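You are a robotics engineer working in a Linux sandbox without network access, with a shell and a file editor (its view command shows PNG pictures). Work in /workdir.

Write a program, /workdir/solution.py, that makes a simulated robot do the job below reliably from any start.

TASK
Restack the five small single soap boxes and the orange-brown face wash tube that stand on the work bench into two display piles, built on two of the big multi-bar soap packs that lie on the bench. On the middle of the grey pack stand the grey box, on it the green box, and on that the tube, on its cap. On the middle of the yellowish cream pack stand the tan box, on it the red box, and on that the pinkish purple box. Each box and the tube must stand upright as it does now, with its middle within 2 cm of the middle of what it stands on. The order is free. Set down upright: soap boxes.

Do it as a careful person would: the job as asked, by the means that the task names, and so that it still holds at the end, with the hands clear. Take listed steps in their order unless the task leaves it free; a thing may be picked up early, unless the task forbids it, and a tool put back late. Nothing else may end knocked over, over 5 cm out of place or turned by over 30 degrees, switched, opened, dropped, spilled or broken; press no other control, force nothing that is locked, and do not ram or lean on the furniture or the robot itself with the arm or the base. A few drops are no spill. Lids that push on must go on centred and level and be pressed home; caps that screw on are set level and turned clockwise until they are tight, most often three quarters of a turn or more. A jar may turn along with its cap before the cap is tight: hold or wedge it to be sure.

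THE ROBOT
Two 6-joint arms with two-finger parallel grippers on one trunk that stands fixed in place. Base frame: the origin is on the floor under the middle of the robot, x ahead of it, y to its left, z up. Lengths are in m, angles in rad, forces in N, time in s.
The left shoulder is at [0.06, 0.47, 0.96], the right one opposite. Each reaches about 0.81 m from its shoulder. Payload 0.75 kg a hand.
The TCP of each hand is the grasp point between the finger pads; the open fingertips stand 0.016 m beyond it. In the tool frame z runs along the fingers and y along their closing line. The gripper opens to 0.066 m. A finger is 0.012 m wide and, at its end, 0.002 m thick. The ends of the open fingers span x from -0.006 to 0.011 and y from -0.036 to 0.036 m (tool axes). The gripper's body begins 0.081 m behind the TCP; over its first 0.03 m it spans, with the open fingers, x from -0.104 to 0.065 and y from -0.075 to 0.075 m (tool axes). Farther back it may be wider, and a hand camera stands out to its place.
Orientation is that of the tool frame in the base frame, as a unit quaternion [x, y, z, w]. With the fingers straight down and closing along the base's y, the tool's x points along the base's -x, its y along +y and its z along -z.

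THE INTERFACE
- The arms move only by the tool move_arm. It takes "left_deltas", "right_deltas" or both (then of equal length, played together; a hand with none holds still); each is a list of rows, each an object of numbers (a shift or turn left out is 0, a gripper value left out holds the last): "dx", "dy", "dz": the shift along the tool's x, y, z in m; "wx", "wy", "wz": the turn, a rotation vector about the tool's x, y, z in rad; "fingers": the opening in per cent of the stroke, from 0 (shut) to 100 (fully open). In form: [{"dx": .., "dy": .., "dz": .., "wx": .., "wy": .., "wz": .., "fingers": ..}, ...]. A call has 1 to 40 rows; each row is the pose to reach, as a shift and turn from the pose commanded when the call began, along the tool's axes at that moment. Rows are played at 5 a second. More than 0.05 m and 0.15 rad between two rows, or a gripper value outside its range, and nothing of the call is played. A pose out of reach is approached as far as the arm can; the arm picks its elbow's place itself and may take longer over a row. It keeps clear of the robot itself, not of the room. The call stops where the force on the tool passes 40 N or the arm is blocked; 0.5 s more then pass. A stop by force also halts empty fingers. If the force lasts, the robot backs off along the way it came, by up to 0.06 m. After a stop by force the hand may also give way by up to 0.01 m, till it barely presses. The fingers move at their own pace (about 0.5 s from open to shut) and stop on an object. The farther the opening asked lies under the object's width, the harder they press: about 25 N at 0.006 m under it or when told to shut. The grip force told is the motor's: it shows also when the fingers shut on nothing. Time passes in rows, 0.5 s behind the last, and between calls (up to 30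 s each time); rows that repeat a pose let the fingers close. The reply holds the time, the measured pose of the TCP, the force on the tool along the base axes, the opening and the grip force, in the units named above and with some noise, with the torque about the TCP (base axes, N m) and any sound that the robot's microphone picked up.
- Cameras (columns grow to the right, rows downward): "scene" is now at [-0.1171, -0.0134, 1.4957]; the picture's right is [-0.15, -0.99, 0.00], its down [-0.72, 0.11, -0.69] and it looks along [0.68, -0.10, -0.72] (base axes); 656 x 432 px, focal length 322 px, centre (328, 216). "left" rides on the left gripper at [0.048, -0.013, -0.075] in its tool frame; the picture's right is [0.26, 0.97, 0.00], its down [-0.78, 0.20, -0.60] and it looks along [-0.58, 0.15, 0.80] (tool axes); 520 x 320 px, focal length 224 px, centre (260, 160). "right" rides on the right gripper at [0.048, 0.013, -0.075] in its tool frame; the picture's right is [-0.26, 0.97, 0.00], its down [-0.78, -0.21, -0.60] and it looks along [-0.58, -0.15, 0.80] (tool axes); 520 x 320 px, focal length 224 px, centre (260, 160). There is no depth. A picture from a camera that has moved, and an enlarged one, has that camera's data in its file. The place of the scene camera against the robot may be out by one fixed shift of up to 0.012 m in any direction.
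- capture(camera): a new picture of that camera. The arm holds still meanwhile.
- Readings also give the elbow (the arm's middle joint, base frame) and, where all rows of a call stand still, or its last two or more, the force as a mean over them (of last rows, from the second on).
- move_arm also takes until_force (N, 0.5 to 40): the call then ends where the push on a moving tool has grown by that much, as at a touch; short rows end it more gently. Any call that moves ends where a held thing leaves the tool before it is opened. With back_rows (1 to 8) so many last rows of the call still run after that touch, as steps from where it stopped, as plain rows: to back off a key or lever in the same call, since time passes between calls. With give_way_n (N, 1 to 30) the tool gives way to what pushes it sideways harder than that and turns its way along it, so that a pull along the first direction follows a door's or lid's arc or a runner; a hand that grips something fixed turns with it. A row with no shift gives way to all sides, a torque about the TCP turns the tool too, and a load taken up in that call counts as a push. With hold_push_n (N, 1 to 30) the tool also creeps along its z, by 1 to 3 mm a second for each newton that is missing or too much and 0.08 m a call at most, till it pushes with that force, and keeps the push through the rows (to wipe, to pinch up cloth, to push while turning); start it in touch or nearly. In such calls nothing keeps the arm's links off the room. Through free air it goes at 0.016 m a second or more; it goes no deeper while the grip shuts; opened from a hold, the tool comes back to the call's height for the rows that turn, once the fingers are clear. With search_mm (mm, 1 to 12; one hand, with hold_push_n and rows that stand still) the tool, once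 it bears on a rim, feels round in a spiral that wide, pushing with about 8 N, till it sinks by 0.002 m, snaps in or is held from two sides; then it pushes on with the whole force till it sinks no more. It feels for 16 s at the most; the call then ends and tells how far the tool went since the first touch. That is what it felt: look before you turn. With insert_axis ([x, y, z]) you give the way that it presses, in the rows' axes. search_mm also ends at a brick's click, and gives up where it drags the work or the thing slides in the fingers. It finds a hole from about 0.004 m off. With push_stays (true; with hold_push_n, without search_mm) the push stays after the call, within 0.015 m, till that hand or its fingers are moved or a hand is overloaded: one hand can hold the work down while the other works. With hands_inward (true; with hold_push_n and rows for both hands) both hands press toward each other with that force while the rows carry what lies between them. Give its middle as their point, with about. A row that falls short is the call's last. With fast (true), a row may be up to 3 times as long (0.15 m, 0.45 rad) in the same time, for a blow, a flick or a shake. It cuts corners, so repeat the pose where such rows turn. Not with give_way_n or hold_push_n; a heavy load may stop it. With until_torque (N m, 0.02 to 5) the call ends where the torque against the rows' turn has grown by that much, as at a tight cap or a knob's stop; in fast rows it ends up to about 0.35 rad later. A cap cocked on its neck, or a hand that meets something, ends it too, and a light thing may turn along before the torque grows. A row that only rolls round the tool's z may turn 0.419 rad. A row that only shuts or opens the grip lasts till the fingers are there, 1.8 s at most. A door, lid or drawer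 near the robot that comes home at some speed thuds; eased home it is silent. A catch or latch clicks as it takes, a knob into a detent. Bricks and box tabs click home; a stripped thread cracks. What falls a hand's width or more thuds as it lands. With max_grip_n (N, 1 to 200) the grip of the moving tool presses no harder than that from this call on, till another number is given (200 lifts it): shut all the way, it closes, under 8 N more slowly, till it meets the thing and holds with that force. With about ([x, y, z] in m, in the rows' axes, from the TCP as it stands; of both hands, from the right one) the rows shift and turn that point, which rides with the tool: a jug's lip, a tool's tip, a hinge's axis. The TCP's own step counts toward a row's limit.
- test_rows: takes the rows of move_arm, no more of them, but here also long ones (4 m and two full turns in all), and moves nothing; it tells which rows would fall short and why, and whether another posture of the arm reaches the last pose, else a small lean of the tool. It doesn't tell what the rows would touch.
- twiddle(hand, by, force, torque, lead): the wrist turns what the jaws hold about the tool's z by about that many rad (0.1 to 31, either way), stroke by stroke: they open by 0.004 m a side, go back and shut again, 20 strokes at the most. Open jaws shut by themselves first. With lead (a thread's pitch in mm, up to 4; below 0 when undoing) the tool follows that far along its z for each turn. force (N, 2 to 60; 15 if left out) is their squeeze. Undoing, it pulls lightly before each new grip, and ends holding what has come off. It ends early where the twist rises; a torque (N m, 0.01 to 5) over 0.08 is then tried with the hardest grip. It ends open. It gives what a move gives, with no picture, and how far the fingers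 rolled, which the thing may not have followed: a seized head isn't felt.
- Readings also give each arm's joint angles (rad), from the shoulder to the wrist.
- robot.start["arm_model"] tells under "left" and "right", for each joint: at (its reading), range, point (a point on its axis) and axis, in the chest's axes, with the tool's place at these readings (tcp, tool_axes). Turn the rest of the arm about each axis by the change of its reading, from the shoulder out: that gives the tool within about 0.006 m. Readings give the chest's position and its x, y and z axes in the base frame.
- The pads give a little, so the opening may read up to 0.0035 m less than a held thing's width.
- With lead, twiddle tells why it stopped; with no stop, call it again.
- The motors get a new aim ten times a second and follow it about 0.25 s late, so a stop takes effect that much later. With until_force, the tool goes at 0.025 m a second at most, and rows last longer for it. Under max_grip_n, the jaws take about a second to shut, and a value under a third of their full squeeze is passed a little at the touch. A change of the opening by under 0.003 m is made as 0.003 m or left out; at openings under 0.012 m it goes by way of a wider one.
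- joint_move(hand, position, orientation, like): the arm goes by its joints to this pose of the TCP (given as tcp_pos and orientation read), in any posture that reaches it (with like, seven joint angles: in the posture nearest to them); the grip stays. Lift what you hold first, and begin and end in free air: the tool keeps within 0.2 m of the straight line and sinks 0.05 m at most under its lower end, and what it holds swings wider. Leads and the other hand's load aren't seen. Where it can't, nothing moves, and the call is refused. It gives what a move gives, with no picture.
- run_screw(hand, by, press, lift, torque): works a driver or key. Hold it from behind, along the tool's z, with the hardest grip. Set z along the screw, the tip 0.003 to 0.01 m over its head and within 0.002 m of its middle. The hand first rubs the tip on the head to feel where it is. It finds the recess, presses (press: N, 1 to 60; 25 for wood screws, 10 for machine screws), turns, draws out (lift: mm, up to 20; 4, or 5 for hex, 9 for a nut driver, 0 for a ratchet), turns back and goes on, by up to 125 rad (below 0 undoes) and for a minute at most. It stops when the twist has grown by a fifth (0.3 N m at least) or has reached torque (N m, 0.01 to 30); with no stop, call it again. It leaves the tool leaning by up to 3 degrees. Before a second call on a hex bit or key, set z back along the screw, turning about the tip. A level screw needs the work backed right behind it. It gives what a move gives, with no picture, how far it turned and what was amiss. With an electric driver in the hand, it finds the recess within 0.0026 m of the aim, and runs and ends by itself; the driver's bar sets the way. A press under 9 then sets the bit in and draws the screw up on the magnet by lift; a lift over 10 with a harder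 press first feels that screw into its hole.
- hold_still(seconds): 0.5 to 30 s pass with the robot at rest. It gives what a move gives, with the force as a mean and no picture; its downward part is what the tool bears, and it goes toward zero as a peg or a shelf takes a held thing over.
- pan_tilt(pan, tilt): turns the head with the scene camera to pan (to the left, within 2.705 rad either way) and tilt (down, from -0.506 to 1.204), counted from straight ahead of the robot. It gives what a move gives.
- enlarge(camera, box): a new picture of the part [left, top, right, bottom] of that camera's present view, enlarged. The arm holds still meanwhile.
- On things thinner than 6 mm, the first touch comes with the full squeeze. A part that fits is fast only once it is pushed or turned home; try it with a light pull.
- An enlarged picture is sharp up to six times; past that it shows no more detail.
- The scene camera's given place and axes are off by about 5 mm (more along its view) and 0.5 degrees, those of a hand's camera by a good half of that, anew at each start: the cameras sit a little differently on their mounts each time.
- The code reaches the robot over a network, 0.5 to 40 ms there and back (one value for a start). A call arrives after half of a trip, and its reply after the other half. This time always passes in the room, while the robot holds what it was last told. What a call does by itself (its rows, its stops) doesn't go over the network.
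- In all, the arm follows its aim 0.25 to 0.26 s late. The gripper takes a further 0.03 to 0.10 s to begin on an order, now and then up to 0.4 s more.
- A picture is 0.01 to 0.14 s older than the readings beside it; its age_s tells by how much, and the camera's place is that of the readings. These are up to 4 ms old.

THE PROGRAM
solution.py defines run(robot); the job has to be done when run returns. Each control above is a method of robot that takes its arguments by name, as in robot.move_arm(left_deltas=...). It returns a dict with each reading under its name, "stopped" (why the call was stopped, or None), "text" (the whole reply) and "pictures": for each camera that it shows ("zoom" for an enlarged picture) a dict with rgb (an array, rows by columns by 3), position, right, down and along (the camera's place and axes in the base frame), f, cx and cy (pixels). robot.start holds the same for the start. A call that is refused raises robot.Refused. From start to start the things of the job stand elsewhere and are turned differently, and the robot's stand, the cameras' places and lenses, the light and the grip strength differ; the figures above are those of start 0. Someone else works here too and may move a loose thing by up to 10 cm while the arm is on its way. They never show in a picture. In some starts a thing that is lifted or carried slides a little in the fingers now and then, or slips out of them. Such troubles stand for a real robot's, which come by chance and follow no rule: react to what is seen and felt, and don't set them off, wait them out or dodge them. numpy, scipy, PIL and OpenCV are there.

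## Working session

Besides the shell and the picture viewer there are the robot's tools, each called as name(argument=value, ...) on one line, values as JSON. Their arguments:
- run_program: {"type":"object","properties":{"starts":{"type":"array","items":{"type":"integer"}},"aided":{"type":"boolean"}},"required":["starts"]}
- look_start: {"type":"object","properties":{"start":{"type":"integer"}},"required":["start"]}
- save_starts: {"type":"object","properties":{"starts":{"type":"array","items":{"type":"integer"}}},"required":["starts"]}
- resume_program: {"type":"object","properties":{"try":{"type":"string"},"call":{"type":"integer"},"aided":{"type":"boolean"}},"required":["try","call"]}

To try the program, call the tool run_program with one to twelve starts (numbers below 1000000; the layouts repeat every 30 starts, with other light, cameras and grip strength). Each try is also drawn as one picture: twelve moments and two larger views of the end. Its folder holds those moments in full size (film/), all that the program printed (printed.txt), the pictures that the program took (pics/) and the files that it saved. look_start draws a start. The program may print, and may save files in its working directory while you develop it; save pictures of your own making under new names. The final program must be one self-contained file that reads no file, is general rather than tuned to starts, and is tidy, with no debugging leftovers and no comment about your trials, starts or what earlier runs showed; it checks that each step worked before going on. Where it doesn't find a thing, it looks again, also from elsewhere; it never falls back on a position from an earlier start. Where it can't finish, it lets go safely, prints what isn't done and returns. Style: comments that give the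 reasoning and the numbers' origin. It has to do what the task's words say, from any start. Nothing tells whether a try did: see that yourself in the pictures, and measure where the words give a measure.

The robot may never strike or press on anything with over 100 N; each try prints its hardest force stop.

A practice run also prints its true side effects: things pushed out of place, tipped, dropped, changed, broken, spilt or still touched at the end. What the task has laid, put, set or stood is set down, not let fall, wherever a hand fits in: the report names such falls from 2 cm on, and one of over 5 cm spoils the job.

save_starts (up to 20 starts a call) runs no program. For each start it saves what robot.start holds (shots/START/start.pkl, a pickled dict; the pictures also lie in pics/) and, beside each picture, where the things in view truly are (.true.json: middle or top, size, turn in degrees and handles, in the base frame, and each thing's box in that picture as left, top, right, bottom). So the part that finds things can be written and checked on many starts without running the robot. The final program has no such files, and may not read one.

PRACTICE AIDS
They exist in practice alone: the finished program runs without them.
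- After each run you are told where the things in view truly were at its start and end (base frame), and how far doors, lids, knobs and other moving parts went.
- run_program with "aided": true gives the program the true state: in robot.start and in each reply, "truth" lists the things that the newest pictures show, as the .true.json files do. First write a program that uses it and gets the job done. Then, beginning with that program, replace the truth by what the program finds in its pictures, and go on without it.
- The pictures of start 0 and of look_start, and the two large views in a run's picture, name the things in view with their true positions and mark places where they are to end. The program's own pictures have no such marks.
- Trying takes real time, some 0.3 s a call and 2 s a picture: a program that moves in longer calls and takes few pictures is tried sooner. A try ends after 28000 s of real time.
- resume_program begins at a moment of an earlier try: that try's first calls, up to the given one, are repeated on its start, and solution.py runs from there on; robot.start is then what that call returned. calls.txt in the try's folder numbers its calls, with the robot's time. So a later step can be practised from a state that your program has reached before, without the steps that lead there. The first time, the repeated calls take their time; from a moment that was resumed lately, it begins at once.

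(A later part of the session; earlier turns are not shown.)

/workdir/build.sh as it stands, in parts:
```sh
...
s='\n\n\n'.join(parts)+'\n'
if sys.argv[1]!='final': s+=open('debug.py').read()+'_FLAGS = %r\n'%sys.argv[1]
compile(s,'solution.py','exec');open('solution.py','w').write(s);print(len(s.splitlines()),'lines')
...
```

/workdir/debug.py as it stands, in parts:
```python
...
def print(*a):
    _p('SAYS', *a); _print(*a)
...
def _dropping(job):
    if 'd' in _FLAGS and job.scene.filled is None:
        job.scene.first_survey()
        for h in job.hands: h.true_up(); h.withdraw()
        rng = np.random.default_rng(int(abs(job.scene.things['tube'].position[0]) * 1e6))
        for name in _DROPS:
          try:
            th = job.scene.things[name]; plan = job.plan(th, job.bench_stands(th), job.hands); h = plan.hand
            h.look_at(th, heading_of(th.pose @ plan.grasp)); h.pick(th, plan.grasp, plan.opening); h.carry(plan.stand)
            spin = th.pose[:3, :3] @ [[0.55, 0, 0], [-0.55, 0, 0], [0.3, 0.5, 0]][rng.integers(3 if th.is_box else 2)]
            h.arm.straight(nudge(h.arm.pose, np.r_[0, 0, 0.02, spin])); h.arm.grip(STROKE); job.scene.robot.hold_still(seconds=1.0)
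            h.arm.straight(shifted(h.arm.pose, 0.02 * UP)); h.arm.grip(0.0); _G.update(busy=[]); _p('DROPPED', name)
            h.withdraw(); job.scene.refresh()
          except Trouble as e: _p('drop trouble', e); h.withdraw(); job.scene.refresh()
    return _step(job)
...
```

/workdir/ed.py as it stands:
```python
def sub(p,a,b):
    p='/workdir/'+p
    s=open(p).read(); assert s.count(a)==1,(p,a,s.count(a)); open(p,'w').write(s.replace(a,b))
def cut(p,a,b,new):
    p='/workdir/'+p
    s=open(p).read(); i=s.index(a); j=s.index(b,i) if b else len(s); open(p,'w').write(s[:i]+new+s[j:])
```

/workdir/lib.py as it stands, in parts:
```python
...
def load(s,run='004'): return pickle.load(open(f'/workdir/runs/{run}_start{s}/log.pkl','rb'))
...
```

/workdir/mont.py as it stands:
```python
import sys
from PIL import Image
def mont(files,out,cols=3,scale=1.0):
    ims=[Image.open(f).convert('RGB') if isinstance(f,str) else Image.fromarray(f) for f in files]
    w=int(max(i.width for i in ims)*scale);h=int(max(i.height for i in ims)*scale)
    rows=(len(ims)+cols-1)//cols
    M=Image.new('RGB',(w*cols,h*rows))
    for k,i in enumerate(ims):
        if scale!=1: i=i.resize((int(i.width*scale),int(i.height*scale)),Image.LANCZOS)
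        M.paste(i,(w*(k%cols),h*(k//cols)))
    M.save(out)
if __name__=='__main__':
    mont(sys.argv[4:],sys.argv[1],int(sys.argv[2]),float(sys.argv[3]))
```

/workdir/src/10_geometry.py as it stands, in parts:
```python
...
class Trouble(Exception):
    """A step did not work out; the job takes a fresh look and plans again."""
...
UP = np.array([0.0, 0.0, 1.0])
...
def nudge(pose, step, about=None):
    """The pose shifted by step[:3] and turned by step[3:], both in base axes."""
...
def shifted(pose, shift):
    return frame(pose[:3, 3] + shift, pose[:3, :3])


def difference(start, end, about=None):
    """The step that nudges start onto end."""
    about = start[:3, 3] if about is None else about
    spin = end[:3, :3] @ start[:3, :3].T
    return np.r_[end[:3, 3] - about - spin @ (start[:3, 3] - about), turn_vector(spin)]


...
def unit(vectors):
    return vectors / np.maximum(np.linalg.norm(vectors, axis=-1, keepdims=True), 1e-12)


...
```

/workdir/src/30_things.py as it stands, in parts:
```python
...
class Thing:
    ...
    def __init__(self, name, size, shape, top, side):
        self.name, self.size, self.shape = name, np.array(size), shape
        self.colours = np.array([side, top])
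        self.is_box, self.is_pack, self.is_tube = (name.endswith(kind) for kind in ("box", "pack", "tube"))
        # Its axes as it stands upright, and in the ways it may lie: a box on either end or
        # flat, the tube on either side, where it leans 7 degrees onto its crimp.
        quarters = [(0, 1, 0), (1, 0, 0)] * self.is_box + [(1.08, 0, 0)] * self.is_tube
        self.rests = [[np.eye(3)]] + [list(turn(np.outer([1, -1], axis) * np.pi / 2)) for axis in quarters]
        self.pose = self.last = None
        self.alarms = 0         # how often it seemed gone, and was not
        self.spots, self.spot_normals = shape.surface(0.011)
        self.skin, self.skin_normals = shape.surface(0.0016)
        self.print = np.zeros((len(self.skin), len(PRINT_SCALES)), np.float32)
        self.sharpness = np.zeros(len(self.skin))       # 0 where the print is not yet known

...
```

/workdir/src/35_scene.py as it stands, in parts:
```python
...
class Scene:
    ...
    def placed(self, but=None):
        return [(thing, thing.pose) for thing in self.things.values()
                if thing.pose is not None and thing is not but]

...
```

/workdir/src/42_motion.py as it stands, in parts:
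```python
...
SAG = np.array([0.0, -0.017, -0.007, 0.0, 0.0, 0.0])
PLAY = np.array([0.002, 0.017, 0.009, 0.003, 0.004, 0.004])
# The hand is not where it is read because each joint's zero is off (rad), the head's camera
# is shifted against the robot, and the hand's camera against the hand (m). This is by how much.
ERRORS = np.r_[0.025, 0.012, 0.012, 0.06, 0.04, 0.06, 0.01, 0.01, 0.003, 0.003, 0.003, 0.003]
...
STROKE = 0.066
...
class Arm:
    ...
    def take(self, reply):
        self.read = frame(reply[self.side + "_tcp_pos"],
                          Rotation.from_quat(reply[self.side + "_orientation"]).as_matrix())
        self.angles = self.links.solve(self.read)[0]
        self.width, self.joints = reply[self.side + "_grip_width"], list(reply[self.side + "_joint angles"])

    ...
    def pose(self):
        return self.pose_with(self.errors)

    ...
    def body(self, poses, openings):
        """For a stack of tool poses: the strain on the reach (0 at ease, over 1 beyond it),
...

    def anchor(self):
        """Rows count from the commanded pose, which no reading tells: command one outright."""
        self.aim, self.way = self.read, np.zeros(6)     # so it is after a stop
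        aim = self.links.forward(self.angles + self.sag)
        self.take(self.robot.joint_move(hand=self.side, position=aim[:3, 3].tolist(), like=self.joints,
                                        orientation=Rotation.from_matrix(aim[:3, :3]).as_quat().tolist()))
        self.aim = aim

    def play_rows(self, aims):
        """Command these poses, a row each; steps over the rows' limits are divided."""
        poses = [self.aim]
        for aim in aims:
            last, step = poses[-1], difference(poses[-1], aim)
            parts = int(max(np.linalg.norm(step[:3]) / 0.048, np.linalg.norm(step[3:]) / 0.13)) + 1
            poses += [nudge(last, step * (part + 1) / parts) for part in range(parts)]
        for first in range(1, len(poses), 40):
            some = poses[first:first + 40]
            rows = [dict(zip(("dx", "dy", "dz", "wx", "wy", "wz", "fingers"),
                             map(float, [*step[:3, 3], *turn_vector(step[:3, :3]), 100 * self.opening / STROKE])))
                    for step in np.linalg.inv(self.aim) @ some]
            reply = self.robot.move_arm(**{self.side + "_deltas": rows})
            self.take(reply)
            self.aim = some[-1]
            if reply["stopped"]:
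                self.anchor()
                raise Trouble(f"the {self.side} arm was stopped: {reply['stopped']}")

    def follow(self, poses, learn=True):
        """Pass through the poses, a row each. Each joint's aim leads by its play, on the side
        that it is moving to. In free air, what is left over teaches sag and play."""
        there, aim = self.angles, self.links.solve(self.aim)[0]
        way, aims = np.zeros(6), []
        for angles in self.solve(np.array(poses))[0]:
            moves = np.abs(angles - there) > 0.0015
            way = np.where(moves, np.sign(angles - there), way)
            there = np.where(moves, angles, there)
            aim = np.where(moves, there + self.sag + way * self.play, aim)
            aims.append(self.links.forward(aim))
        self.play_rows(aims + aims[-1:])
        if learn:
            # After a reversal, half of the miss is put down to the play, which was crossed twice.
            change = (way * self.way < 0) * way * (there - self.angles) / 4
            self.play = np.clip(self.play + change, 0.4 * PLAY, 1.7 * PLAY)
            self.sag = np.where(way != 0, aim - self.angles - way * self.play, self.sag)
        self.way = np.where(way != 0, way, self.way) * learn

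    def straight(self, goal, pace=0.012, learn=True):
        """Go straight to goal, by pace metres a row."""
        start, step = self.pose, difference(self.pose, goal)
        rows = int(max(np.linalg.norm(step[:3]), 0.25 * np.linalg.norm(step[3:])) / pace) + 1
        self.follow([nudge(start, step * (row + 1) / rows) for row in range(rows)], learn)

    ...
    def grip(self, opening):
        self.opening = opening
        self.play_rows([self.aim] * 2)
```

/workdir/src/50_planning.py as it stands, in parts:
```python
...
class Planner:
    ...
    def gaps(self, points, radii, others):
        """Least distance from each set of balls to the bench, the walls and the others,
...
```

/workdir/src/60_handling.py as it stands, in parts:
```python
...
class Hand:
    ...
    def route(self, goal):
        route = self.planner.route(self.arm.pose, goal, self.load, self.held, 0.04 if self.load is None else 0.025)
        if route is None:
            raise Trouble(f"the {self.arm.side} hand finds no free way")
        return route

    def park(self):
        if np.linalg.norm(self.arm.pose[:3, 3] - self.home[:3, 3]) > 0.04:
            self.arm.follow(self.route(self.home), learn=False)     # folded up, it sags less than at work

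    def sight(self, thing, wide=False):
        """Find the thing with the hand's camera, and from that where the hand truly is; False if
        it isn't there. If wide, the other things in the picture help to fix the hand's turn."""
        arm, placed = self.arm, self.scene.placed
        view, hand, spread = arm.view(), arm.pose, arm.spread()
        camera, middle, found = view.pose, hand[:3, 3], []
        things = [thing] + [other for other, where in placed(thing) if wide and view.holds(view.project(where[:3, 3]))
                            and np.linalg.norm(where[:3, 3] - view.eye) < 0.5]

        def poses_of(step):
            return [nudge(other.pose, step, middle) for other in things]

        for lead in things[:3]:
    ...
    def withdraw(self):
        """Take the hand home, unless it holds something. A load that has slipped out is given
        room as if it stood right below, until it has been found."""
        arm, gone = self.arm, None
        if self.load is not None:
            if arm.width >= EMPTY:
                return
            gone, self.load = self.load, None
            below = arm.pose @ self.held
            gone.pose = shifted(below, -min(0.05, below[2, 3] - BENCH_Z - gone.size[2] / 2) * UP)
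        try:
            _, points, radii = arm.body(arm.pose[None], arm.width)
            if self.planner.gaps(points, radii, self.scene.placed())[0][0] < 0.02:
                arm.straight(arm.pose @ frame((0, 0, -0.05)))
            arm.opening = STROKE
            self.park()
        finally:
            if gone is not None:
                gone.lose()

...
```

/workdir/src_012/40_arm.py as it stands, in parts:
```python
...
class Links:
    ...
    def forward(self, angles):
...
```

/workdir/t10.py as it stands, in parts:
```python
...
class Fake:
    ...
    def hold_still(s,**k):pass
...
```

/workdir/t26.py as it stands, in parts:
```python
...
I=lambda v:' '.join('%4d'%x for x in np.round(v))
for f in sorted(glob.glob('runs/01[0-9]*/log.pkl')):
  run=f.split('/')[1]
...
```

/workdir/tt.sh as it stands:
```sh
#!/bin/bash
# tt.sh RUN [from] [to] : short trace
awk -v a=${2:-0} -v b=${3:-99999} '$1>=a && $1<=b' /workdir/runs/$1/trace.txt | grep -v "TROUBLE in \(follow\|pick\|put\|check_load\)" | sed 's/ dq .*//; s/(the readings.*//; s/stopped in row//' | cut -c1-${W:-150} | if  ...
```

```bash
cd /workdir && export OMP_NUM_THREADS=1 OPENBLAS_NUM_THREADS=1 && cat > t27.py <<'E'
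from lib import *
import collections,re
C=collections.defaultdict(list)
for f in sorted(glob.glob('runs/01[0-9]*/log.pkl')):
    run=f.split('/')[1];L,_=pickle.load(open(f,'rb'))
    for n,(k,kw,d) in enumerate(L,1):
        for key,v in d.items():
            if not re.match(r'(left|right)_|chest|head pan|truth|pictures|t$|stopped',key): C[re.sub('left|right','X',key)].append((run,n,k,v))
for k,v in C.items(): print(k,len(v),v[:1] if len(v)>40 else [(x[0],x[1]) for x in v],v[-1][3])
E
python t27.py | cut -c1-900
```

```text
X joints allow a turn about the tool's z of 3385 [('010_start4', 2, 'move_arm', [2.967, -2.967])] [3.142, -2.967]
taken 1531 [('010_start4', 7, 'capture', '')] 
2.29 times; it has an f, cx and cy of its own 393 [('010_start4', 8, 'enlarge', '')] 
5.96 times; it has an f, cx and cy of its own 3581 [('010_start4', 11, 'enlarge', '')] 
5.02 times; it has an f, cx and cy of its own 3 [('010_start5', 323), ('010_start5', 325), ('011_start17', 474)] 
5.12 times; it has an f, cx and cy of its own 10 [('010_start5', 336), ('011_start17', 411), ('012_start17', 299), ('012_start17', 418), ('012_start17', 495), ('012_start17', 573), ('012_start17', 612), ('012_start17', 688), ('012_start22', 325), ('012_start3', 331)] 
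5.20 times; it has an f, cx and cy of its own 10 [('010_start5', 339), ('011_start10', 295), ('012_start17', 167), ('012_start17', 307), ('012_start17', 423), ('012_start17', 500), ('012_start17', 616), ('012_start17', 693), ('012_start17', 730), ('012_start22', 329)] 
5.81 times; it has an f, cx and cy of its own 2 [('010_start5', 353), ('013_start35', 66)] 
4.90 times; it has an f, cx and cy of its own 2 [('010_start6', 328), ('012_start22', 320)] 
5.13 times; it has an f, cx and cy of its own 1 [('010_start6', 330)] 
5.21 times; it has an f, cx and cy of its own 1 [('010_start6', 335)] 
5.27 times; it has an f, cx and cy of its own 16 [('010_start6', 337), ('010_start8', 384), ('012_start11', 358), ('012_start17', 175), ('012_start17', 268), ('012_start17', 297), ('012_start17', 309), ('012_start17', 387), ('012_start17', 463), ('012_start17', 503), ('012_start17', 542), ('012_start17', 581), ('012_start17', 618), ('012_start17', 657), ('012_start17', 769), ('013_start31', 716)] 
5.84 times; it has an f, cx and cy of its own 20 [('010_start6', 348), ('010_start9', 24), ('010_start9', 85), ('010_start9', 137), ('010_start9', 181), ('010_start9', 224), ('010_start9', 268), ('010_start9', 273), ('010_start9', 276), ('010_start9', 288), ('010_start9', 293), ('010_start9', 296), ('010_start9', 308), ('010_start9', 313), ('010_start9', 316), ('010_start9', 328), ('010_start9', 333), ('010_start9', 336), ('011_start17', 415), ('013_start39', 131)] 
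5.54 times; it has an f, cx and cy of its own 4 [('010_start7', 300), ('011_start11', 390), ('011_start17', 186), ('013_start31', 724)] 
5.33 times; it has an f, cx and cy of its own 19 [('010_start7', 302), ('012_start17', 165), ('012_start17', 257), ('012_start17', 339), ('012_start17', 379), ('012_start17', 416), ('012_start17', 454), ('012_start17', 493), ('012_start17', 533), ('012_start17', 571), ('012_start17', 610), ('012_start17', 648), ('012_start17', 686), ('012_start17', 724), ('012_start17', 761), ('012_start17', 798), ('012_start3', 329), ('013_start31', 68), ('013_start39', 569)] 
4.04 times; it has an f, cx and cy of its own 5 [('010_start7', 304), ('011_start10', 308), ('012_start3', 335), ('013_start31', 688), ('013_start31', 690)] 
4.11 times; it has an f, cx and cy of its own 8 [('010_start7', 306), ('012_start17', 813), ('012_start17', 834), ('012_start17', 855), ('012_start17', 877), ('012_start17', 898), ('013_start31', 599), ('013_start31', 696)] 
4.19 times; it has an f, cx and cy of its own 5 [('010_start7', 312), ('011_start14', 384), ('012_start2', 471), ('013_start31', 587), ('013_start31', 618)] 
4.26 times; it has an f, cx and cy of its own 4 [('010_start7', 314), ('012_start11', 336), ('012_start3', 341), ('013_start31', 579)] 
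4.75 times; it has an f, cx and cy of its own 2 [('010_start7', 325), ('012_start10', 366)] 
stops so far 155 [('010_start8', 217, 'move_arm', '1, the hardest at 40 N')] 5, the hardest at 46 N
5.76 times; it has an f, cx and cy of its own 1 [('010_start8', 358)] 
5.51 times; it has an f, cx and cy of its own 2 [('010_start8', 360), ('011_start17', 190)] 
4.55 times; it has an f, cx and cy of its own 2 [('010_start8', 362), ('013_start39', 549)] 
4.69 times; it has an f, cx and cy of its own 5 [('010_start8', 364), ('012_start22', 318), ('013_start31', 630), ('013_start31', 714), ('013_start36', 59)] 
4.70 times; it has an f, cx and cy of its own 1 [('010_start8', 372)] 
4.80 times; it has an f, cx and cy of its own 3 [('010_start8', 374), ('011_start14', 405), ('012_start2', 442)] 
5.80 times; it has an f, cx and cy of its own 24 [('010_start9', 15), ('011_start10', 24), ('011_start10', 75), ('011_start10', 130), ('011_start10', 136), ('011_start10', 140), ('011_start10', 182), ('011_start10', 231), ('011_start10', 280), ('011_start10', 285), ('011_start10', 288), ('011_start17', 187), ('011_start17', 353), ('012_start10', 24), ('012_start10', 95), ('012_start10', 142), ('012_start10', 151), ('012_start10', 155), ('012_start10', 197), ('012_start10', 249), ('012_start10', 291), ('012_start10', 344), ('012_start10', 352), ('012_start10', 355)] 
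5.68 times; it has an f, cx and cy of its own 9 [('011_start10', 15), ('011_start10', 16), ('011_start11', 365), ('011_start17', 383), ('012_start10', 15), ('012_start10', 16), ('012_start11', 330), ('013_start36', 83), ('013_start39', 65)] 
4.96 times; it has an f, cx and cy of its own 10 [('011_start10', 297), ('012_start10', 364), ('012_start17', 169), ('012_start17', 171), ('012_start17', 261), ('012_start17', 343), ('012_start17', 383), ('012_start17', 497), ('012_start17', 728), ('012_start17', 765)] 
3.81 times; it has an f, cx and cy of its own 1 [('011_start10', 299)] 
3.88 times; it has an f, cx and cy of its own 3 [('011_start10', 301), ('013_start31', 565), ('013_start31', 567)] 
3.96 times; it has an f, cx and cy of its own 1 [('011_start10', 306)] 
4.52 times; it has an f, cx and cy of its own 2 [('011_start10', 322), ('011_start17', 457)] 
4.18 times; it has an f, cx and cy of its own 4 [('011_start11', 367), ('011_start14', 382), ('013_start31', 576), ('013_start31', 702)] 
4.85 times; it has an f, cx and cy of its own 2 [('011_start11', 369), ('011_start14', 75)] 
4.91 times; it has an f, cx and cy of its own 11 [('011_start11', 374), ('012_start17', 263), ('012_start17', 301), ('012_start17', 420), ('012_start17', 458), ('012_start17', 537), ('012_start17', 575), ('012_start17', 614), ('012_start17', 652), ('012_start17', 690), ('013_start36', 57)] 
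5.01 times; it has an f, cx and cy of its own 2 [('011_start11', 376), ('012_start2', 440)] 
5.66 times; it has an f, cx and cy of its own 5 [('011_start14', 76), ('011_start2', 15), ('012_start2', 15), ('012_start2', 16), ('013_start31', 62)] 
5.47 times; it has an f, cx and cy of its own 4 [('011_start14', 378), ('012_start11', 332), ('013_start31', 64), ('013_start31', 722)] 
5.25 times; it has an f, cx and cy of its own 7 [('011_start14', 380), ('012_start17', 348), ('012_start17', 425), ('012_start17', 695), ('012_start17', 732), ('013_start35', 64), ('013_start36', 84)] 
4.28 times; it has an f, cx and cy of its own 3 [('011_start14', 389), ('013_start39', 539), ('013_start39', 541)] 
4.34 times; it has an f, cx and cy of its own 4 [('011_start14', 391), ('011_start3', 334), ('012_start3', 343), ('013_start39', 537)] 
5.61 times; it has an f, cx and cy of its own 3 [('011_start17', 345), ('011_start3', 328), ('013_start31', 170)] 
5.40 times; it has an f, cx and cy of its own 2 [('011_start17', 347), ('012_start2', 81)] 
5.75 times; it has an f, cx and cy of its own 31 [('011_start17', 349), ('011_start17', 413), ('011_start17', 447), ('011_start2', 24), ('011_start2', 84), ('011_start2', 118), ('011_start2', 139), ('011_start2', 161), ('011_start2', 185), ('011_start2', 230), ('011_start2', 277), ('011_start2', 325), ('011_start2', 333), ('011_start2', 341), ('011_start2', 349), ('011_start2', 357), ('011_start2', 365), ('012_start2', 25), ('012_start2', 74), ('012_start2', 126), ('012_start2', 151), ('012_start2', 173), ('012_start2', 199), ('012_start2', 224), ('012_start2', 271), ('012_start2', 321), ('012_start2', 365), ('012_start2', 415), ('012_start2', 424), ('012_start2', 430), ('013_start39', 60)] 
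5.91 times; it has an f, cx and cy of its own 3 [('011_start17', 355), ('011_start17', 418), ('013_start31', 89)] 
4.40 times; it has an f, cx and cy of its own 2 [('011_start17', 385), ('011_start3', 343)] 
4.49 times; it has an f, cx and cy of its own 6 [('011_start17', 386), ('011_start17', 394), ('011_start17', 402), ('011_start3', 348), ('012_start11', 334), ('012_start11', 341)] 
4.43 times; it has an f, cx and cy of its own 1 [('011_start17', 449)] 
4.45 times; it has an f, cx and cy of its own 4 [('011_start17', 451), ('011_start3', 332), ('012_start10', 391), ('013_start36', 64)] 
4.59 times; it has an f, cx and cy of its own 2 [('011_start17', 460), ('012_start11', 343)] 
5.38 times; it has an f, cx and cy of its own 1 [('011_start3', 330)] 
4.97 times; it has an f, cx and cy of its own 2 [('011_start3', 362), ('012_start3', 357)] 
3.51 times; it has an f, cx and cy of its own 1 [('012_start10', 368)] 
3.54 times; it has an f, cx and cy of its own 1 [('012_start10', 370)] 
3.76 times; it has an f, cx and cy of its own 1 [('012_start10', 375)] 
3.86 times; it has an f, cx and cy of its own 1 [('012_start10', 377)] 
5.14 times; it has an f, cx and cy of its own 10 [('012_start17', 173), ('012_start17', 266), ('012_start17', 346), ('012_start17', 385), ('012_start17', 461), ('012_start17', 540), ('012_start17', 578), ('012_start17', 655), ('012_start17', 767), ('013_start39', 63)] 
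5.08 times; it has an f, cx and cy of its own 9 [('012_start17', 259), ('012_start17', 341), ('012_start17', 381), ('012_start17', 456), ('012_start17', 535), ('012_start17', 650), ('012_start17', 726), ('012_start17', 763), ('012_start17', 800)] 
3.35 times; it has an f, cx and cy of its own 1 [('012_start2', 444)] 
3.57 times; it has an f, cx and cy of its own 1 [('012_start2', 452)] 
3.63 times; it has an f, cx and cy of its own 1 [('012_start2', 457)] 
4.07 times; it has an f, cx and cy of its own 1 [('012_start3', 333)] 
4.79 times; it has an f, cx and cy of its own 1 [('013_start31', 66)] 
heard 1 [('013_start31', 70)] thud
4.65 times; it has an f, cx and cy of its own 3 [('013_start31', 86), ('013_start35', 84), ('013_start39', 551)] 
X hand out of reach, approached as far as the arm can 53 [('013_start31', 109, 'move_arm', 'row 9 (row 9: joint 6 at its end (1 is at the shoulder); short by 0.002 m and 0.052 rad)')] row 3 (row 3: joint 5 at its end (1 is at the shoulder); short by 0.005 m and 0.0 rad)
4.02 times; it has an f, cx and cy of its own 1 [('013_start31', 601)] 
3.93 times; it has an f, cx and cy of its own 1 [('013_start31', 603)] 
4.15 times; it has an f, cx and cy of its own 1 [('013_start31', 612)] 
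5.65 times; it has an f, cx and cy of its own 4 [('013_start36', 15), ('013_start36', 16), ('013_start36', 47), ('013_start36', 50)] 
4.00 times; it has an f, cx and cy of its own 1 [('013_start36', 62)] 
3.72 times; it has an f, cx and cy of its own 1 [('013_start36', 82)] 
4.36 times; it has an f, cx and cy of its own 1 [('013_start39', 535)] 
```

```bash
cd /workdir && export OMP_NUM_THREADS=1 OPENBLAS_NUM_THREADS=1 && ls runs/013_start36 | tr '\n' ' '; python mv.py 013_start36 left 66 73; python mv.py 013_start35 left 462 476 | tail -5; python mv.py 013_start31 left 744 761 | tail -4;  ./tt.sh 013_start35 241 252;  python mv.py 013_start35 left 241 251
```

```text
calls.txt cases.pkl film film.png log.pkl pics printed.txt solution.py trace.txt 66  2  432  373 1028 | q [ 0.2 -0.2  2.4 -1.8  0.9  2.8]  | dq   -1   -2    0   -4    1    6 | lead   -2  -27    0   -5   -2   -4 | F   10    3   -4 w66 
68  3  432  372 1051 | q [ 0.2 -0.3  2.4 -1.7  0.9  2.7]  | dq   -1  -52  -38   66   -8 -112 | lead   -1  -25  -14   -2    0   -2 | F    1    2   -9 w66 
69  2  432  372 1052 | q [ 0.2 -0.3  2.4 -1.7  0.9  2.7]  | dq    0   -1   -1    1   -1    0 | lead   -1  -23  -12   -3    1   -2 | F    2   -1   -7 w0 
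70  6  399  405 1069 | q [ 0.3 -0.4  2.4 -1.6  1.   2.6]  | dq  183 -116   40  143  164  -83 | lead    3  -26    2   -2    7   -7 | F   12    0    0 w0 
71 21  254  460 1160 | q [ 0.  -0.5  1.7 -0.1  1.9  0.1]  | dq -303 -115 -736 1465  887 -2566 | lead   -4    3  -16    0    6   -7 | F   -6   -1  -11 w66 
472 40  110  696 1459 | q [ 1.3 -0.1  0.2  0.1  2.   2.7]  | dq  -28   86 -325   23  142  -45 | lead -2417  294 3085 -861 -783 -2646 | F    3   -3   -2 w66 
473 31  245  701 1490 | q [ 0.8 -0.   0.3  0.1  1.7  2.2]  | dq -473   38   78   31 -328 -550 | lead  658   46 2759 2355 -221 -2643 | F   -4    0   -7 w66 
474 40  -21  754 1341 | q [ 2.5 -0.1  1.5 -1.7  1.9  2.1]  | dq 1683  -86 1223 -1809  258  -24 | lead -5147  837  670  497 -108 -4202 | F  -11    8    8 w66 
475 40  103  607 1278 | q [ 2.5 -0.7  2.5 -2.2  2.2  1.6]  | dq  -32 -596 1026 -480  208 -530 | lead -5398 2183 -640 1339 -130 -3739 | F   -5   10    4 w66 
476 12  135  536 1312 | q [ 2.9 -1.1  2.6 -2.7  2.1  0.9]  | dq  454 -387   90 -463  -48 -679 | lead -5883 2750 -656 1970 -121 -2784 | F   -8    3    5 w66 
758  4 -346  403 1202 | q [-3.1 -0.1  1.3  0.2  1.4 -1. ]  | dq   -1    0    1   -4   -3    3 | lead 5425   72 -822 -2442 -1335 3550 | F    1    1    0 w66 
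759 40 -238  423 1253 | q [-2.9 -0.   0.9 -0.1  2.2 -1.3]  | dq  137  108 -445 -290  826 -292 | lead 5283 -584  427 1322 -1647  -86 | F    6    2  -11 w66 
760 40 -238  422 1252 | q [-2.9 -0.   0.9 -0.1  2.2 -1.3]  | dq    2    0    1   -1    1   -1 | lead  630 -448  919 -1259 -2090 3060 | F  -11   -2   14 w66 
761 30 -204  494 1219 | q [-3.1 -0.2  1.3 -0.3  2.1 -1.5]  | dq -142 -190  363 -139 -127 -219 | lead 1386  757 -186 -880 -2054 2726 | F  -13   -2   14 w66 
241 268.4   sight grey box [1.6 -0.9 0.6|0.4 -0.1 0.1] greyx0.96/21 greex0.99/33 tubee0.45/3
241 268.4 PICK left grey box lean 15 head 34 [0. 0. 0.] 0.066
245 274.2   sight grey box [0.9 1.5 -0.9|0.0 -0.1 0.0] greyx0.94/28
251 281.0   MISS grey box [0.0 0.0 0.0|0.0 0.0 0.0] greyx0.13/40
252 281.0   still grey box b0.08 a36 err [ 40.  -54.2  -0.3] tilt 0/0.0
252 281.0 SAYS Trouble: neither camera shows the grey box in its place.
242 12  519  208  939 | q [-0.6  0.6  1.1  0.2  1.4 -1.3]  | dq  379  -29  364 -143 -225  291 | lead  213 -100   94   83  181  -94 | F   15  -10    3 w66 
246  7  474  257  897 | q [-0.5  0.4  1.6  0.2  1.1 -1.3]  | dq   32 -204  491   28 -308  -80 | lead  199 -143   88   91  226 -126 | F   16  -11   -1 w66 
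247  4  470  260  921 | q [-0.6  0.4  1.6  0.2  1.1 -1.4]  | dq   -4  -56    7    9   27  -27 | lead  181 -130   44   88  250 -128 | F    4    0   -8 w66 
248  2  470  250  915 | q [-0.6  0.4  1.5  0.2  1.2 -1.4]  | dq  -23   38  -39    7   31  -11 | lead  192  -98   70   73  236 -116 | F  -14    9   -1 w66 
249  2  464  261  912 | q [-0.6  0.4  1.6  0.2  1.2 -1.4]  | dq   20  -28   54  -17  -26   21 | lead  191 -140   72   80  234 -125 | F   16  -11   -1 w66 
250  3  470  256  922 | q [-0.6  0.4  1.5  0.2  1.2 -1.4]  | dq   -8    2  -35   16   17  -21 | lead  188  -95   63   81  236 -123 | F  -14   11   -2 w66 
```

```bash
cd /workdir && export OMP_NUM_THREADS=1 OPENBLAS_NUM_THREADS=1 && python - <<'E'
from ed import *
M='src/42_motion.py'
sub(M,'''PLAY = np.array([0.002, 0.017, 0.009, 0.003, 0.004, 0.004])
''','''PLAY = np.array([0.002, 0.017, 0.009, 0.003, 0.004, 0.004])
SAG_RANGE = np.array([0.012, 0.03, 0.025, 0.025, 0.025, 0.025])     # how far posture and load change it
''')
cut(M,'    def anchor(','    def play_rows(','''    def anchor(self):
        """Rows count from the commanded pose, which no reading tells: command one outright.
        Where that is refused, the pose that would hold the arm as it stands is a close guess."""
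        self.aim, self.way = self.links.forward(self.within_range(self.angles + self.sag)), np.zeros(6)
        with suppress(self.robot.Refused):
            self.take(self.robot.joint_move(hand=self.side, position=self.aim[:3, 3].tolist(), like=self.joints,
                                            orientation=Rotation.from_matrix(self.aim[:3, :3]).as_quat().tolist()))

    def within_range(self, angles):
        return np.clip(angles, self.links.low + 0.02, self.links.high - 0.02)

''')
cut(M,'''            if reply["stopped"]:''','    def follow(','''            # Sag and a light touch leave the hand up to 0.035 m and 0.07 rad behind its aim.
            behind = difference(self.read, self.aim)
            astray = np.linalg.norm(behind[:3]) > 0.045 or np.linalg.norm(behind[3:]) > 0.12
            if reply["stopped"] or astray or "out of reach" in reply["text"]:     # the robot has changed the aim
                self.anchor()
            if reply["stopped"] or astray:
                raise Trouble(f"the {self.side} arm fell short ({reply['stopped'] or 'it does not follow'})")

''')
sub(M,'aims.append(self.links.forward(aim))','aims.append(self.links.forward(self.within_range(aim)))')
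sub(M,'''            self.sag = np.where(way != 0, aim - self.angles - way * self.play, self.sag)
''','''            sag = np.where(way != 0, aim - self.angles - way * self.play, self.sag)
            self.sag = np.clip(sag, SAG - SAG_RANGE, SAG + SAG_RANGE)
''')
H='src/60_handling.py'
sub(H,'''learn=False)     # folded up, it sags less than at work
''','''learn=False)     # folded up, it sags less than at work
            self.arm.anchor()

    def edge_away(self):
        """Go 5 cm straight, whichever way leaves the most room."""
        arm, hand = self.arm, self.arm.pose

        def room(way):
            strain, points, radii = arm.body(np.array([shifted(hand, far * way) for far in (0.015, 0.03, 0.05)]), arm.width)
            return self.planner.gaps(points, radii, self.scene.placed())[0].sum() - max(strain.max() - 1, 0)

        ways = unit(np.array([-hand[:3, 2], UP, UP - hand[:3, 2], self.home[:3, 3] - hand[:3, 3]]))
        arm.straight(shifted(hand, 0.05 * max(ways, key=room)), learn=False)
''')
cut(H,'''        try:
            _, points, radii = arm.body(arm.pose[None], arm.width)''','''        finally:
            if gone''','''        try:
            for _ in range(3):
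                _, points, radii = arm.body(arm.pose[None], arm.width)
                roomy = self.planner.gaps(points, radii, self.scene.placed())[0][0] > 0.012
                if roomy and self.planner.route(arm.pose, self.home) is not None:
                    break
                self.edge_away()
            arm.opening = STROKE
            self.park()
''')
sub('src/30_things.py','(1.08, 0, 0)','(1.06, 0, 0)')
sub('src/30_things.py','leans 7 degrees','leans 5 degrees')
cut('debug.py',"            spin = th.pose","            h.arm.straight(shifted(h.arm.pose, 0.02 * UP)); h.arm.grip(0.0)","""            spins = np.array([[1.0, 0, 0], [-1.0, 0, 0], [0.85, 0, 0], [-0.85, 0, 0], [0.7, 0, 0], [-0.7, 0, 0]]) * (1 if th.is_box else 0.55)
            if name == 'tan box': spins = spins[:, [1, 0, 2]] * 1.2
            for spin in spins @ th.pose[:3, :3].T:
                goal = nudge(h.arm.pose, np.r_[0, 0, 0.02, spin]); st, pts, rad = h.arm.body(np.array([nudge(h.arm.pose, np.r_[0, 0, 0.02, spin] * k) for k in (0.25, 0.5, 0.75, 1)]), STROKE)
                if st.max() < 1 and h.planner.gaps(pts, rad, job.scene.placed(th))[0].min() > 0.01: break
            else: goal = h.arm.pose
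            h.arm.straight(goal); h.arm.grip(STROKE); job.scene.robot.hold_still(seconds=1.0)
""")
E
./build.sh xd; ./tt.sh 013_start39 | grep -v "plan\|PUT"
```

```text
1952 lines
 48  62.9 PICK left tube lean 60 head 82 [  0.   0. -12.] 0.066
 50  66.8   still tube b0.96 a2 err [-0.6  0.1 -0. ] tilt 0/0.0
 70  97.6 DROPPED tube
 74 109.7 !! truth: tube moved [0.455, 0.442, 0.988] -> [0.496, 0.513, 0.866] yaw 29.0->-143.0 tilt 95
 86 109.7   find tube 1.08 err [-4.6 -2.4  0.2] tilt 95/97.2 [0.496, 0.513, 0.866] 95
 91 119.8 PICK left grey box lean 23 head -90 [ 0.  0. 12.] 0.066
118 156.8 DROPPED grey box
121 164.4 !! truth: grey box moved [0.426, 0.36, 0.938] -> [0.389, 0.418, 0.868] yaw 30.0->35.0 tilt 90
140 164.4   find grey box 1.04 err [-0.9  0.2  0.2] tilt 90/90.0 [0.389, 0.418, 0.868] 90
144 178.1 PICK right tan box lean 15 head 90 [0. 0. 0.] 0.066
165 206.2 DROPPED tan box
168 212.9 !! truth: tan box moved [0.394, -0.476, 0.937] -> [0.388, -0.508, 0.882] yaw 120.0->116.0 tilt 0
181 212.9   find tan box 1.08 err [ 1.2  0.3 -0.3] tilt 0/0.0 [0.388, -0.508, 0.882] 0
195 234.0 PICK right tan box lean 23 head 117 [0. 0. 0.] 0.066
242 289.7 PICK right red box lean 30 head 90 [0. 0. 0.] 0.066
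290 348.8 PICK left grey box lean 15 head -144 [-18.  -8.   0.] 0.066
316 383.8   still tube b0.72 a6 err [-4.4 -2.1  0.2] tilt 95/97.2
348 412.7 PICK left grey box lean 8 head -148 [0. 0. 0.] 0.066
372 443.6   still grey pack b0.46 a1 err [-0.4  0.2  0. ] tilt 0/0.0
405 473.4 PICK left green box lean 53 head -90 [0. 0. 0.] 0.066
462 532.7 PICK right purple box lean 30 head -90 [0. 0. 0.] 0.066
513 587.8 PICK left tube lean 15 head 127 [  0.  -6. -12.] 0.066
575 647.7 SAYS Both piles stand.
575 647.7 real 797 s, cpu 134 s, pictures 340, mem 580
```

run_program(starts=[31,35,36,39], aided=true)

```text
start 31: the program ran to its end; ended at 472 s after 480 calls; force stops 0; side effects: none; picture: runs/014_start31/film.png
truly, at the start (base frame, m): menthol soap box middle [0.385, 0.236, 0.882], turned 90.0 degrees; dusty rose soap pack middle [0.476, 0.096, 0.879], turned 117.0 degrees; shea soap box middle [0.388, -0.039, 0.882], turned 90.0 degrees; dusty lemon soap pack middle [0.5, -0.134, 0.878], turned 3.0 degrees; aloe soap box middle [0.528, 0.317, 0.882], turned 90.0 degrees; tulsi soap box middle [0.4, -0.205, 0.882], turned 90.0 degrees; honey soap box middle [0.4, -0.32, 0.882], turned 90.0 degrees; clay face wash tube middle [0.528, 0.401, 0.935], turned -170.0 degrees; dusty aqua soap pack middle [0.67, 0.1, 0.878], turned 90.0 degrees
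truly, at the end (base frame, m): menthol soap box middle [0.476, 0.094, 0.941], turned -62.0 degrees; dusty rose soap pack middle [0.476, 0.096, 0.879], turned 117.0 degrees; shea soap box middle [0.5, -0.133, 0.938], turned 92.0 degrees; dusty lemon soap pack middle [0.5, -0.134, 0.878], turned 3.0 degrees; aloe soap box middle [0.477, 0.094, 1.005], turned -55.0 degrees; tulsi soap box middle [0.5, -0.133, 1.002], turned 47.0 degrees; honey soap box middle [0.501, -0.133, 1.066], turned 55.0 degrees; clay face wash tube middle [0.476, 0.094, 1.122], turned 96.0 degrees
truly, parts that move: stamp's sprung foot slides from 0 (shut) to 12 (open) mm: -0 at the start, -0 to -0 on the way, -0 at the end; spray bottle trigger turns from 0 (shut) to 20 (open) degrees: -0 at the start, -0 to -0 on the way, -0 at the end; label printer lid turns from 0 (shut) to 105 (open) degrees: -0 at the start, -0 to -0 on the way, -0 at the end; print key slides from 0 (shut) to 2 (open) mm: -0 at the start, -0 to -0 on the way, -0 at the end; top pedestal drawer slides from 0 (shut) to 455 (open) mm: 0 at the start, 0 to 0 on the way, 0 at the end; scan key slides from 0 (shut) to 2 (open) mm: -0 at the start, -0 to -0 on the way, -0 at the end; kitchen scale tare button slides from 0 (shut) to 2 (open) mm: -0 at the start, -0 to -0 on the way, -0 at the end
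Both piles stand.

start 35: the program ran to its end; ended at 534 s after 605 calls; force stops 0; side effects: none; picture: runs/014_start35/film.png
truly, at the start (base frame, m): menthol soap box middle [0.384, 0.073, 0.882], turned 90.0 degrees; dusty rose soap pack middle [0.497, -0.039, 0.879], turned 122.0 degrees; shea soap box middle [0.308, -0.195, 0.882], turned 90.0 degrees; dusty lemon soap pack middle [0.5, -0.17, 0.878], turned 90.0 degrees; aloe soap box middle [0.354, 0.197, 0.882], turned 90.0 degrees; tulsi soap box middle [0.515, -0.344, 0.882], turned 90.0 degrees; honey soap box middle [0.385, -0.48, 0.882], turned 90.0 degrees; clay face wash tube middle [0.444, 0.366, 0.935], turned -105.0 degrees
truly, at the end (base frame, m): menthol soap box middle [0.498, -0.041, 0.941], turned -65.0 degrees; dusty rose soap pack middle [0.497, -0.039, 0.879], turned 122.0 degrees; shea soap box middle [0.501, -0.168, 0.938], turned 68.0 degrees; dusty lemon soap pack middle [0.5, -0.17, 0.878], turned 90.0 degrees; aloe soap box middle [0.502, -0.041, 1.005], turned 115.0 degrees; tulsi soap box middle [0.505, -0.167, 1.002], turned 61.0 degrees; honey soap box middle [0.506, -0.167, 1.066], turned -120.0 degrees; clay face wash tube middle [0.503, -0.042, 1.122], turned 116.0 degrees
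truly, parts that move: stamp's sprung foot slides from 0 (shut) to 12 (open) mm: -0 at the start, -0 to -0 on the way, -0 at the end; label printer lid turns from 0 (shut) to 105 (open) degrees: -0 at the start, -0 to -0 on the way, -0 at the end; scan key slides from 0 (shut) to 2 (open) mm: -0 at the start, -0 to -0 on the way, -0 at the end; spray bottle trigger turns from 0 (shut) to 20 (open) degrees: -0 at the start, -0 to -0 on the way, -0 at the end; kitchen scale tare button slides from 0 (shut) to 2 (open) mm: -0 at the start, -0 to -0 on the way, -0 at the end; print key slides from 0 (shut) to 2 (open) mm: -0 at the start, -0 to -0 on the way, -0 at the end; top pedestal drawer slides from 0 (shut) to 455 (open) mm: 0 at the start, 0 to 0 on the way, 0 at the end
Trouble: the left arm fell short (it does not follow).
Trouble: the left arm fell short (it does not follow).
Trouble: the left arm fell short (it does not follow).
Both piles stand.

start 36: the program ran to its end; ended at 403 s after 393 calls; force stops 0; side effects: night box tipped; clay tube tipped; clay tube was dropped, not set down; night box was dropped, not set down; picture: runs/014_start36/film.png
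truly, at the start (base frame, m): menthol soap box middle [0.346, 0.163, 0.882], turned 90.0 degrees; dusty rose soap pack middle [0.54, 0.15, 0.879], turned 142.0 degrees; shea soap box middle [0.354, -0.096, 0.882], turned 90.0 degrees; dusty lemon soap pack middle [0.465, -0.083, 0.878], turned -35.0 degrees; aloe soap box middle [0.43, 0.189, 0.882], turned 90.0 degrees; tulsi soap box middle [0.365, -0.331, 0.882], turned 90.0 degrees; honey soap box middle [0.457, -0.426, 0.882], turned 90.0 degrees; clay face wash tube middle [0.513, 0.37, 0.935], turned -134.0 degrees
truly, at the end (base frame, m): menthol soap box middle [0.541, 0.149, 0.941], turned -97.0 degrees; dusty rose soap pack middle [0.54, 0.15, 0.879], turned 142.0 degrees; shea soap box middle [0.416, 0.012, 0.868], turned 114.0 degrees; dusty lemon soap pack middle [0.466, -0.083, 0.878], turned -35.0 degrees; aloe soap box middle [0.546, 0.149, 1.005], turned 91.0 degrees; tulsi soap box middle [0.365, -0.331, 0.882], turned 90.0 degrees; honey soap box middle [0.457, -0.426, 0.882], turned 90.0 degrees; clay face wash tube middle [0.372, 0.398, 0.866], turned 64.0 degrees
truly, parts that move: stamp's sprung foot slides from 0 (shut) to 12 (open) mm: -0 at the start, -0 to -0 on the way, -0 at the end; scan key slides from 0 (shut) to 2 (open) mm: -0 at the start, -0 to -0 on the way, -0 at the end; print key slides from 0 (shut) to 2 (open) mm: -0 at the start, -0 to -0 on the way, -0 at the end; spray bottle trigger turns from 0 (shut) to 20 (open) degrees: -0 at the start, -0 to -0 on the way, -0 at the end
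Trouble: the left hand has no place to look from.
Trouble: the left hand has no place to look from.
Trouble: the left hand has no place to look from.
Trouble: the left hand has no place to look from.
Trouble: the left hand is held back.
Trouble: the left hand has no place to look from.
Trouble: the left hand has no place to look from.
Not done: the tube is not seen to stand on the green box.
Not done: the tan box is not seen to stand on the cream pack.
Not done: the red box is not seen to stand on the tan box.
Not done: the purple box is not seen to stand on the red box.

start 39: the program ran to its end; ended at 532 s after 552 calls; force stops 0; side effects: none; picture: runs/014_start39/film.png
truly, at the start (base frame, m): menthol soap box middle [0.463, 0.02, 0.882], turned 90.0 degrees; dusty rose soap pack middle [0.444, 0.153, 0.879], turned 7.0 degrees; shea soap box middle [0.394, -0.071, 0.882], turned 90.0 degrees; dusty lemon soap pack middle [0.502, -0.137, 0.878], turned 165.0 degrees; aloe soap box middle [0.342, 0.218, 0.882], turned 90.0 degrees; tulsi soap box middle [0.361, -0.282, 0.882], turned 90.0 degrees; honey soap box middle [0.507, -0.362, 0.882], turned 90.0 degrees; clay face wash tube middle [0.445, 0.452, 0.935], turned 172.0 degrees; shelf care card middle [0.62, -0.27, 0.85], turned -90.0 degrees; sticky herbal soap pack middle [0.68, -0.08, 0.878], turned 90.0 degrees
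truly, at the end (base frame, m): menthol soap box middle [0.444, 0.153, 0.941], turned 61.0 degrees; dusty rose soap pack middle [0.444, 0.153, 0.879], turned 7.0 degrees; shea soap box middle [0.504, -0.138, 0.938], turned 7.0 degrees; dusty lemon soap pack middle [0.502, -0.137, 0.878], turned 165.0 degrees; aloe soap box middle [0.445, 0.153, 1.005], turned 61.0 degrees; tulsi soap box middle [0.504, -0.138, 1.002], turned -150.0 degrees; honey soap box middle [0.505, -0.138, 1.066], turned -151.0 degrees; clay face wash tube middle [0.449, 0.155, 1.122], turned -7.0 degrees
truly, parts that move: stamp's sprung foot slides from 0 (shut) to 12 (open) mm: -0 at the start, -0 to -0 on the way, -0 at the end; label printer lid turns from 0 (shut) to 105 (open) degrees: -0 at the start, -0 to -0 on the way, -0 at the end; spray bottle trigger turns from 0 (shut) to 20 (open) degrees: -0 at the start, -0 to -0 on the way, -0 at the end; print key slides from 0 (shut) to 2 (open) mm: -0 at the start, -0 to -0 on the way, -0 at the end; top pedestal drawer slides from 0 (shut) to 455 (open) mm: 0 at the start, 0 to 0 on the way, 0 at the end; scan key slides from 0 (shut) to 2 (open) mm: -0 at the start, -0 to -0 on the way, -0 at the end; kitchen scale tare button slides from 0 (shut) to 2 (open) mm: -0 at the start, -0 to -0 on the way, -0 at the end
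Trouble: the tube keeps sliding.
Trouble: the tube keeps sliding.
Both piles stand.
```

```bash
cd /workdir; ls; ls runs; wc -l src/*.py debug.py; cat build.sh; cat tt.sh
```

```text
a.txt
b.txt
build.sh
cam.pkl
cam2.pkl
collect1.py
debug.py
ed.py
exp2.py
exp3.py
kin.py
lib.py
mont.py
mv.py
pics
replay.py
runs
shots
solution.py
src
src_012
start0
t1.py
t10.py
t11.py
t11b.py
t12.py
t13.py
t14.py
t15.py
t16.py
t17.py
t18.py
t19.py
t2.py
t20.py
t21.py
t22.py
t23.py
t24.py
t25.py
t26.py
t27.py
t3.py
t4.py
t5.py
t6.py
t7.py
t8.py
t9.py
tr.py
tt.sh
vis0.py
003_start0
004_start0
004_start1
004_start10
004_start11
004_start2
004_start3
004_start4
004_start5
004_start6
004_start7
004_start8
004_start9
005_start4
005_start6
006_start1
007_start1
008_start1
008_start5
009_start0
009_start1
010_start2
010_start3
010_start4
010_start5
010_start6
010_start7
010_start8
010_start9
011_start10
011_start11
011_start14
011_start17
011_start2
011_start3
012_start10
012_start11
012_start17
012_start2
012_start22
012_start3
013_start31
013_start35
013_start36
013_start39
014_start31
014_start35
014_start36
014_start39
   155 src/10_geometry.py
   112 src/20_pictures.py
   393 src/30_things.py
   242 src/35_scene.py
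    48 src/40_arm.py
   181 src/42_motion.py
   175 src/50_planning.py
   263 src/60_handling.py
   267 src/70_job.py
   107 debug.py
  1943 total
#!/bin/bash
# build.sh final | build.sh FLAGS
cd /workdir
python - "$1" <<'P'
import sys,glob
parts=[open(f).read().strip('\n') for f in sorted(glob.glob('src/[0-9]*.py'))]
s='\n\n\n'.join(parts)+'\n'
if sys.argv[1]!='final': s+=open('debug.py').read()+'_FLAGS = %r\n'%sys.argv[1]
compile(s,'solution.py','exec');open('solution.py','w').write(s);print(len(s.splitlines()),'lines')
P
#!/bin/bash
# tt.sh RUN [from] [to] : short trace
awk -v a=${2:-0} -v b=${3:-99999} '$1>=a && $1<=b' /workdir/runs/$1/trace.txt | grep -v "TROUBLE in \(follow\|pick\|put\|check_load\)" | sed 's/ dq .*//; s/(the readings.*//; s/stopped in row//' | cut -c1-${W:-150} | if [ -z "$2" ]; then grep -v "  load\|  watch\|  sight\|letgo\|END\|survey\|a0 err"; else cat; fi
```

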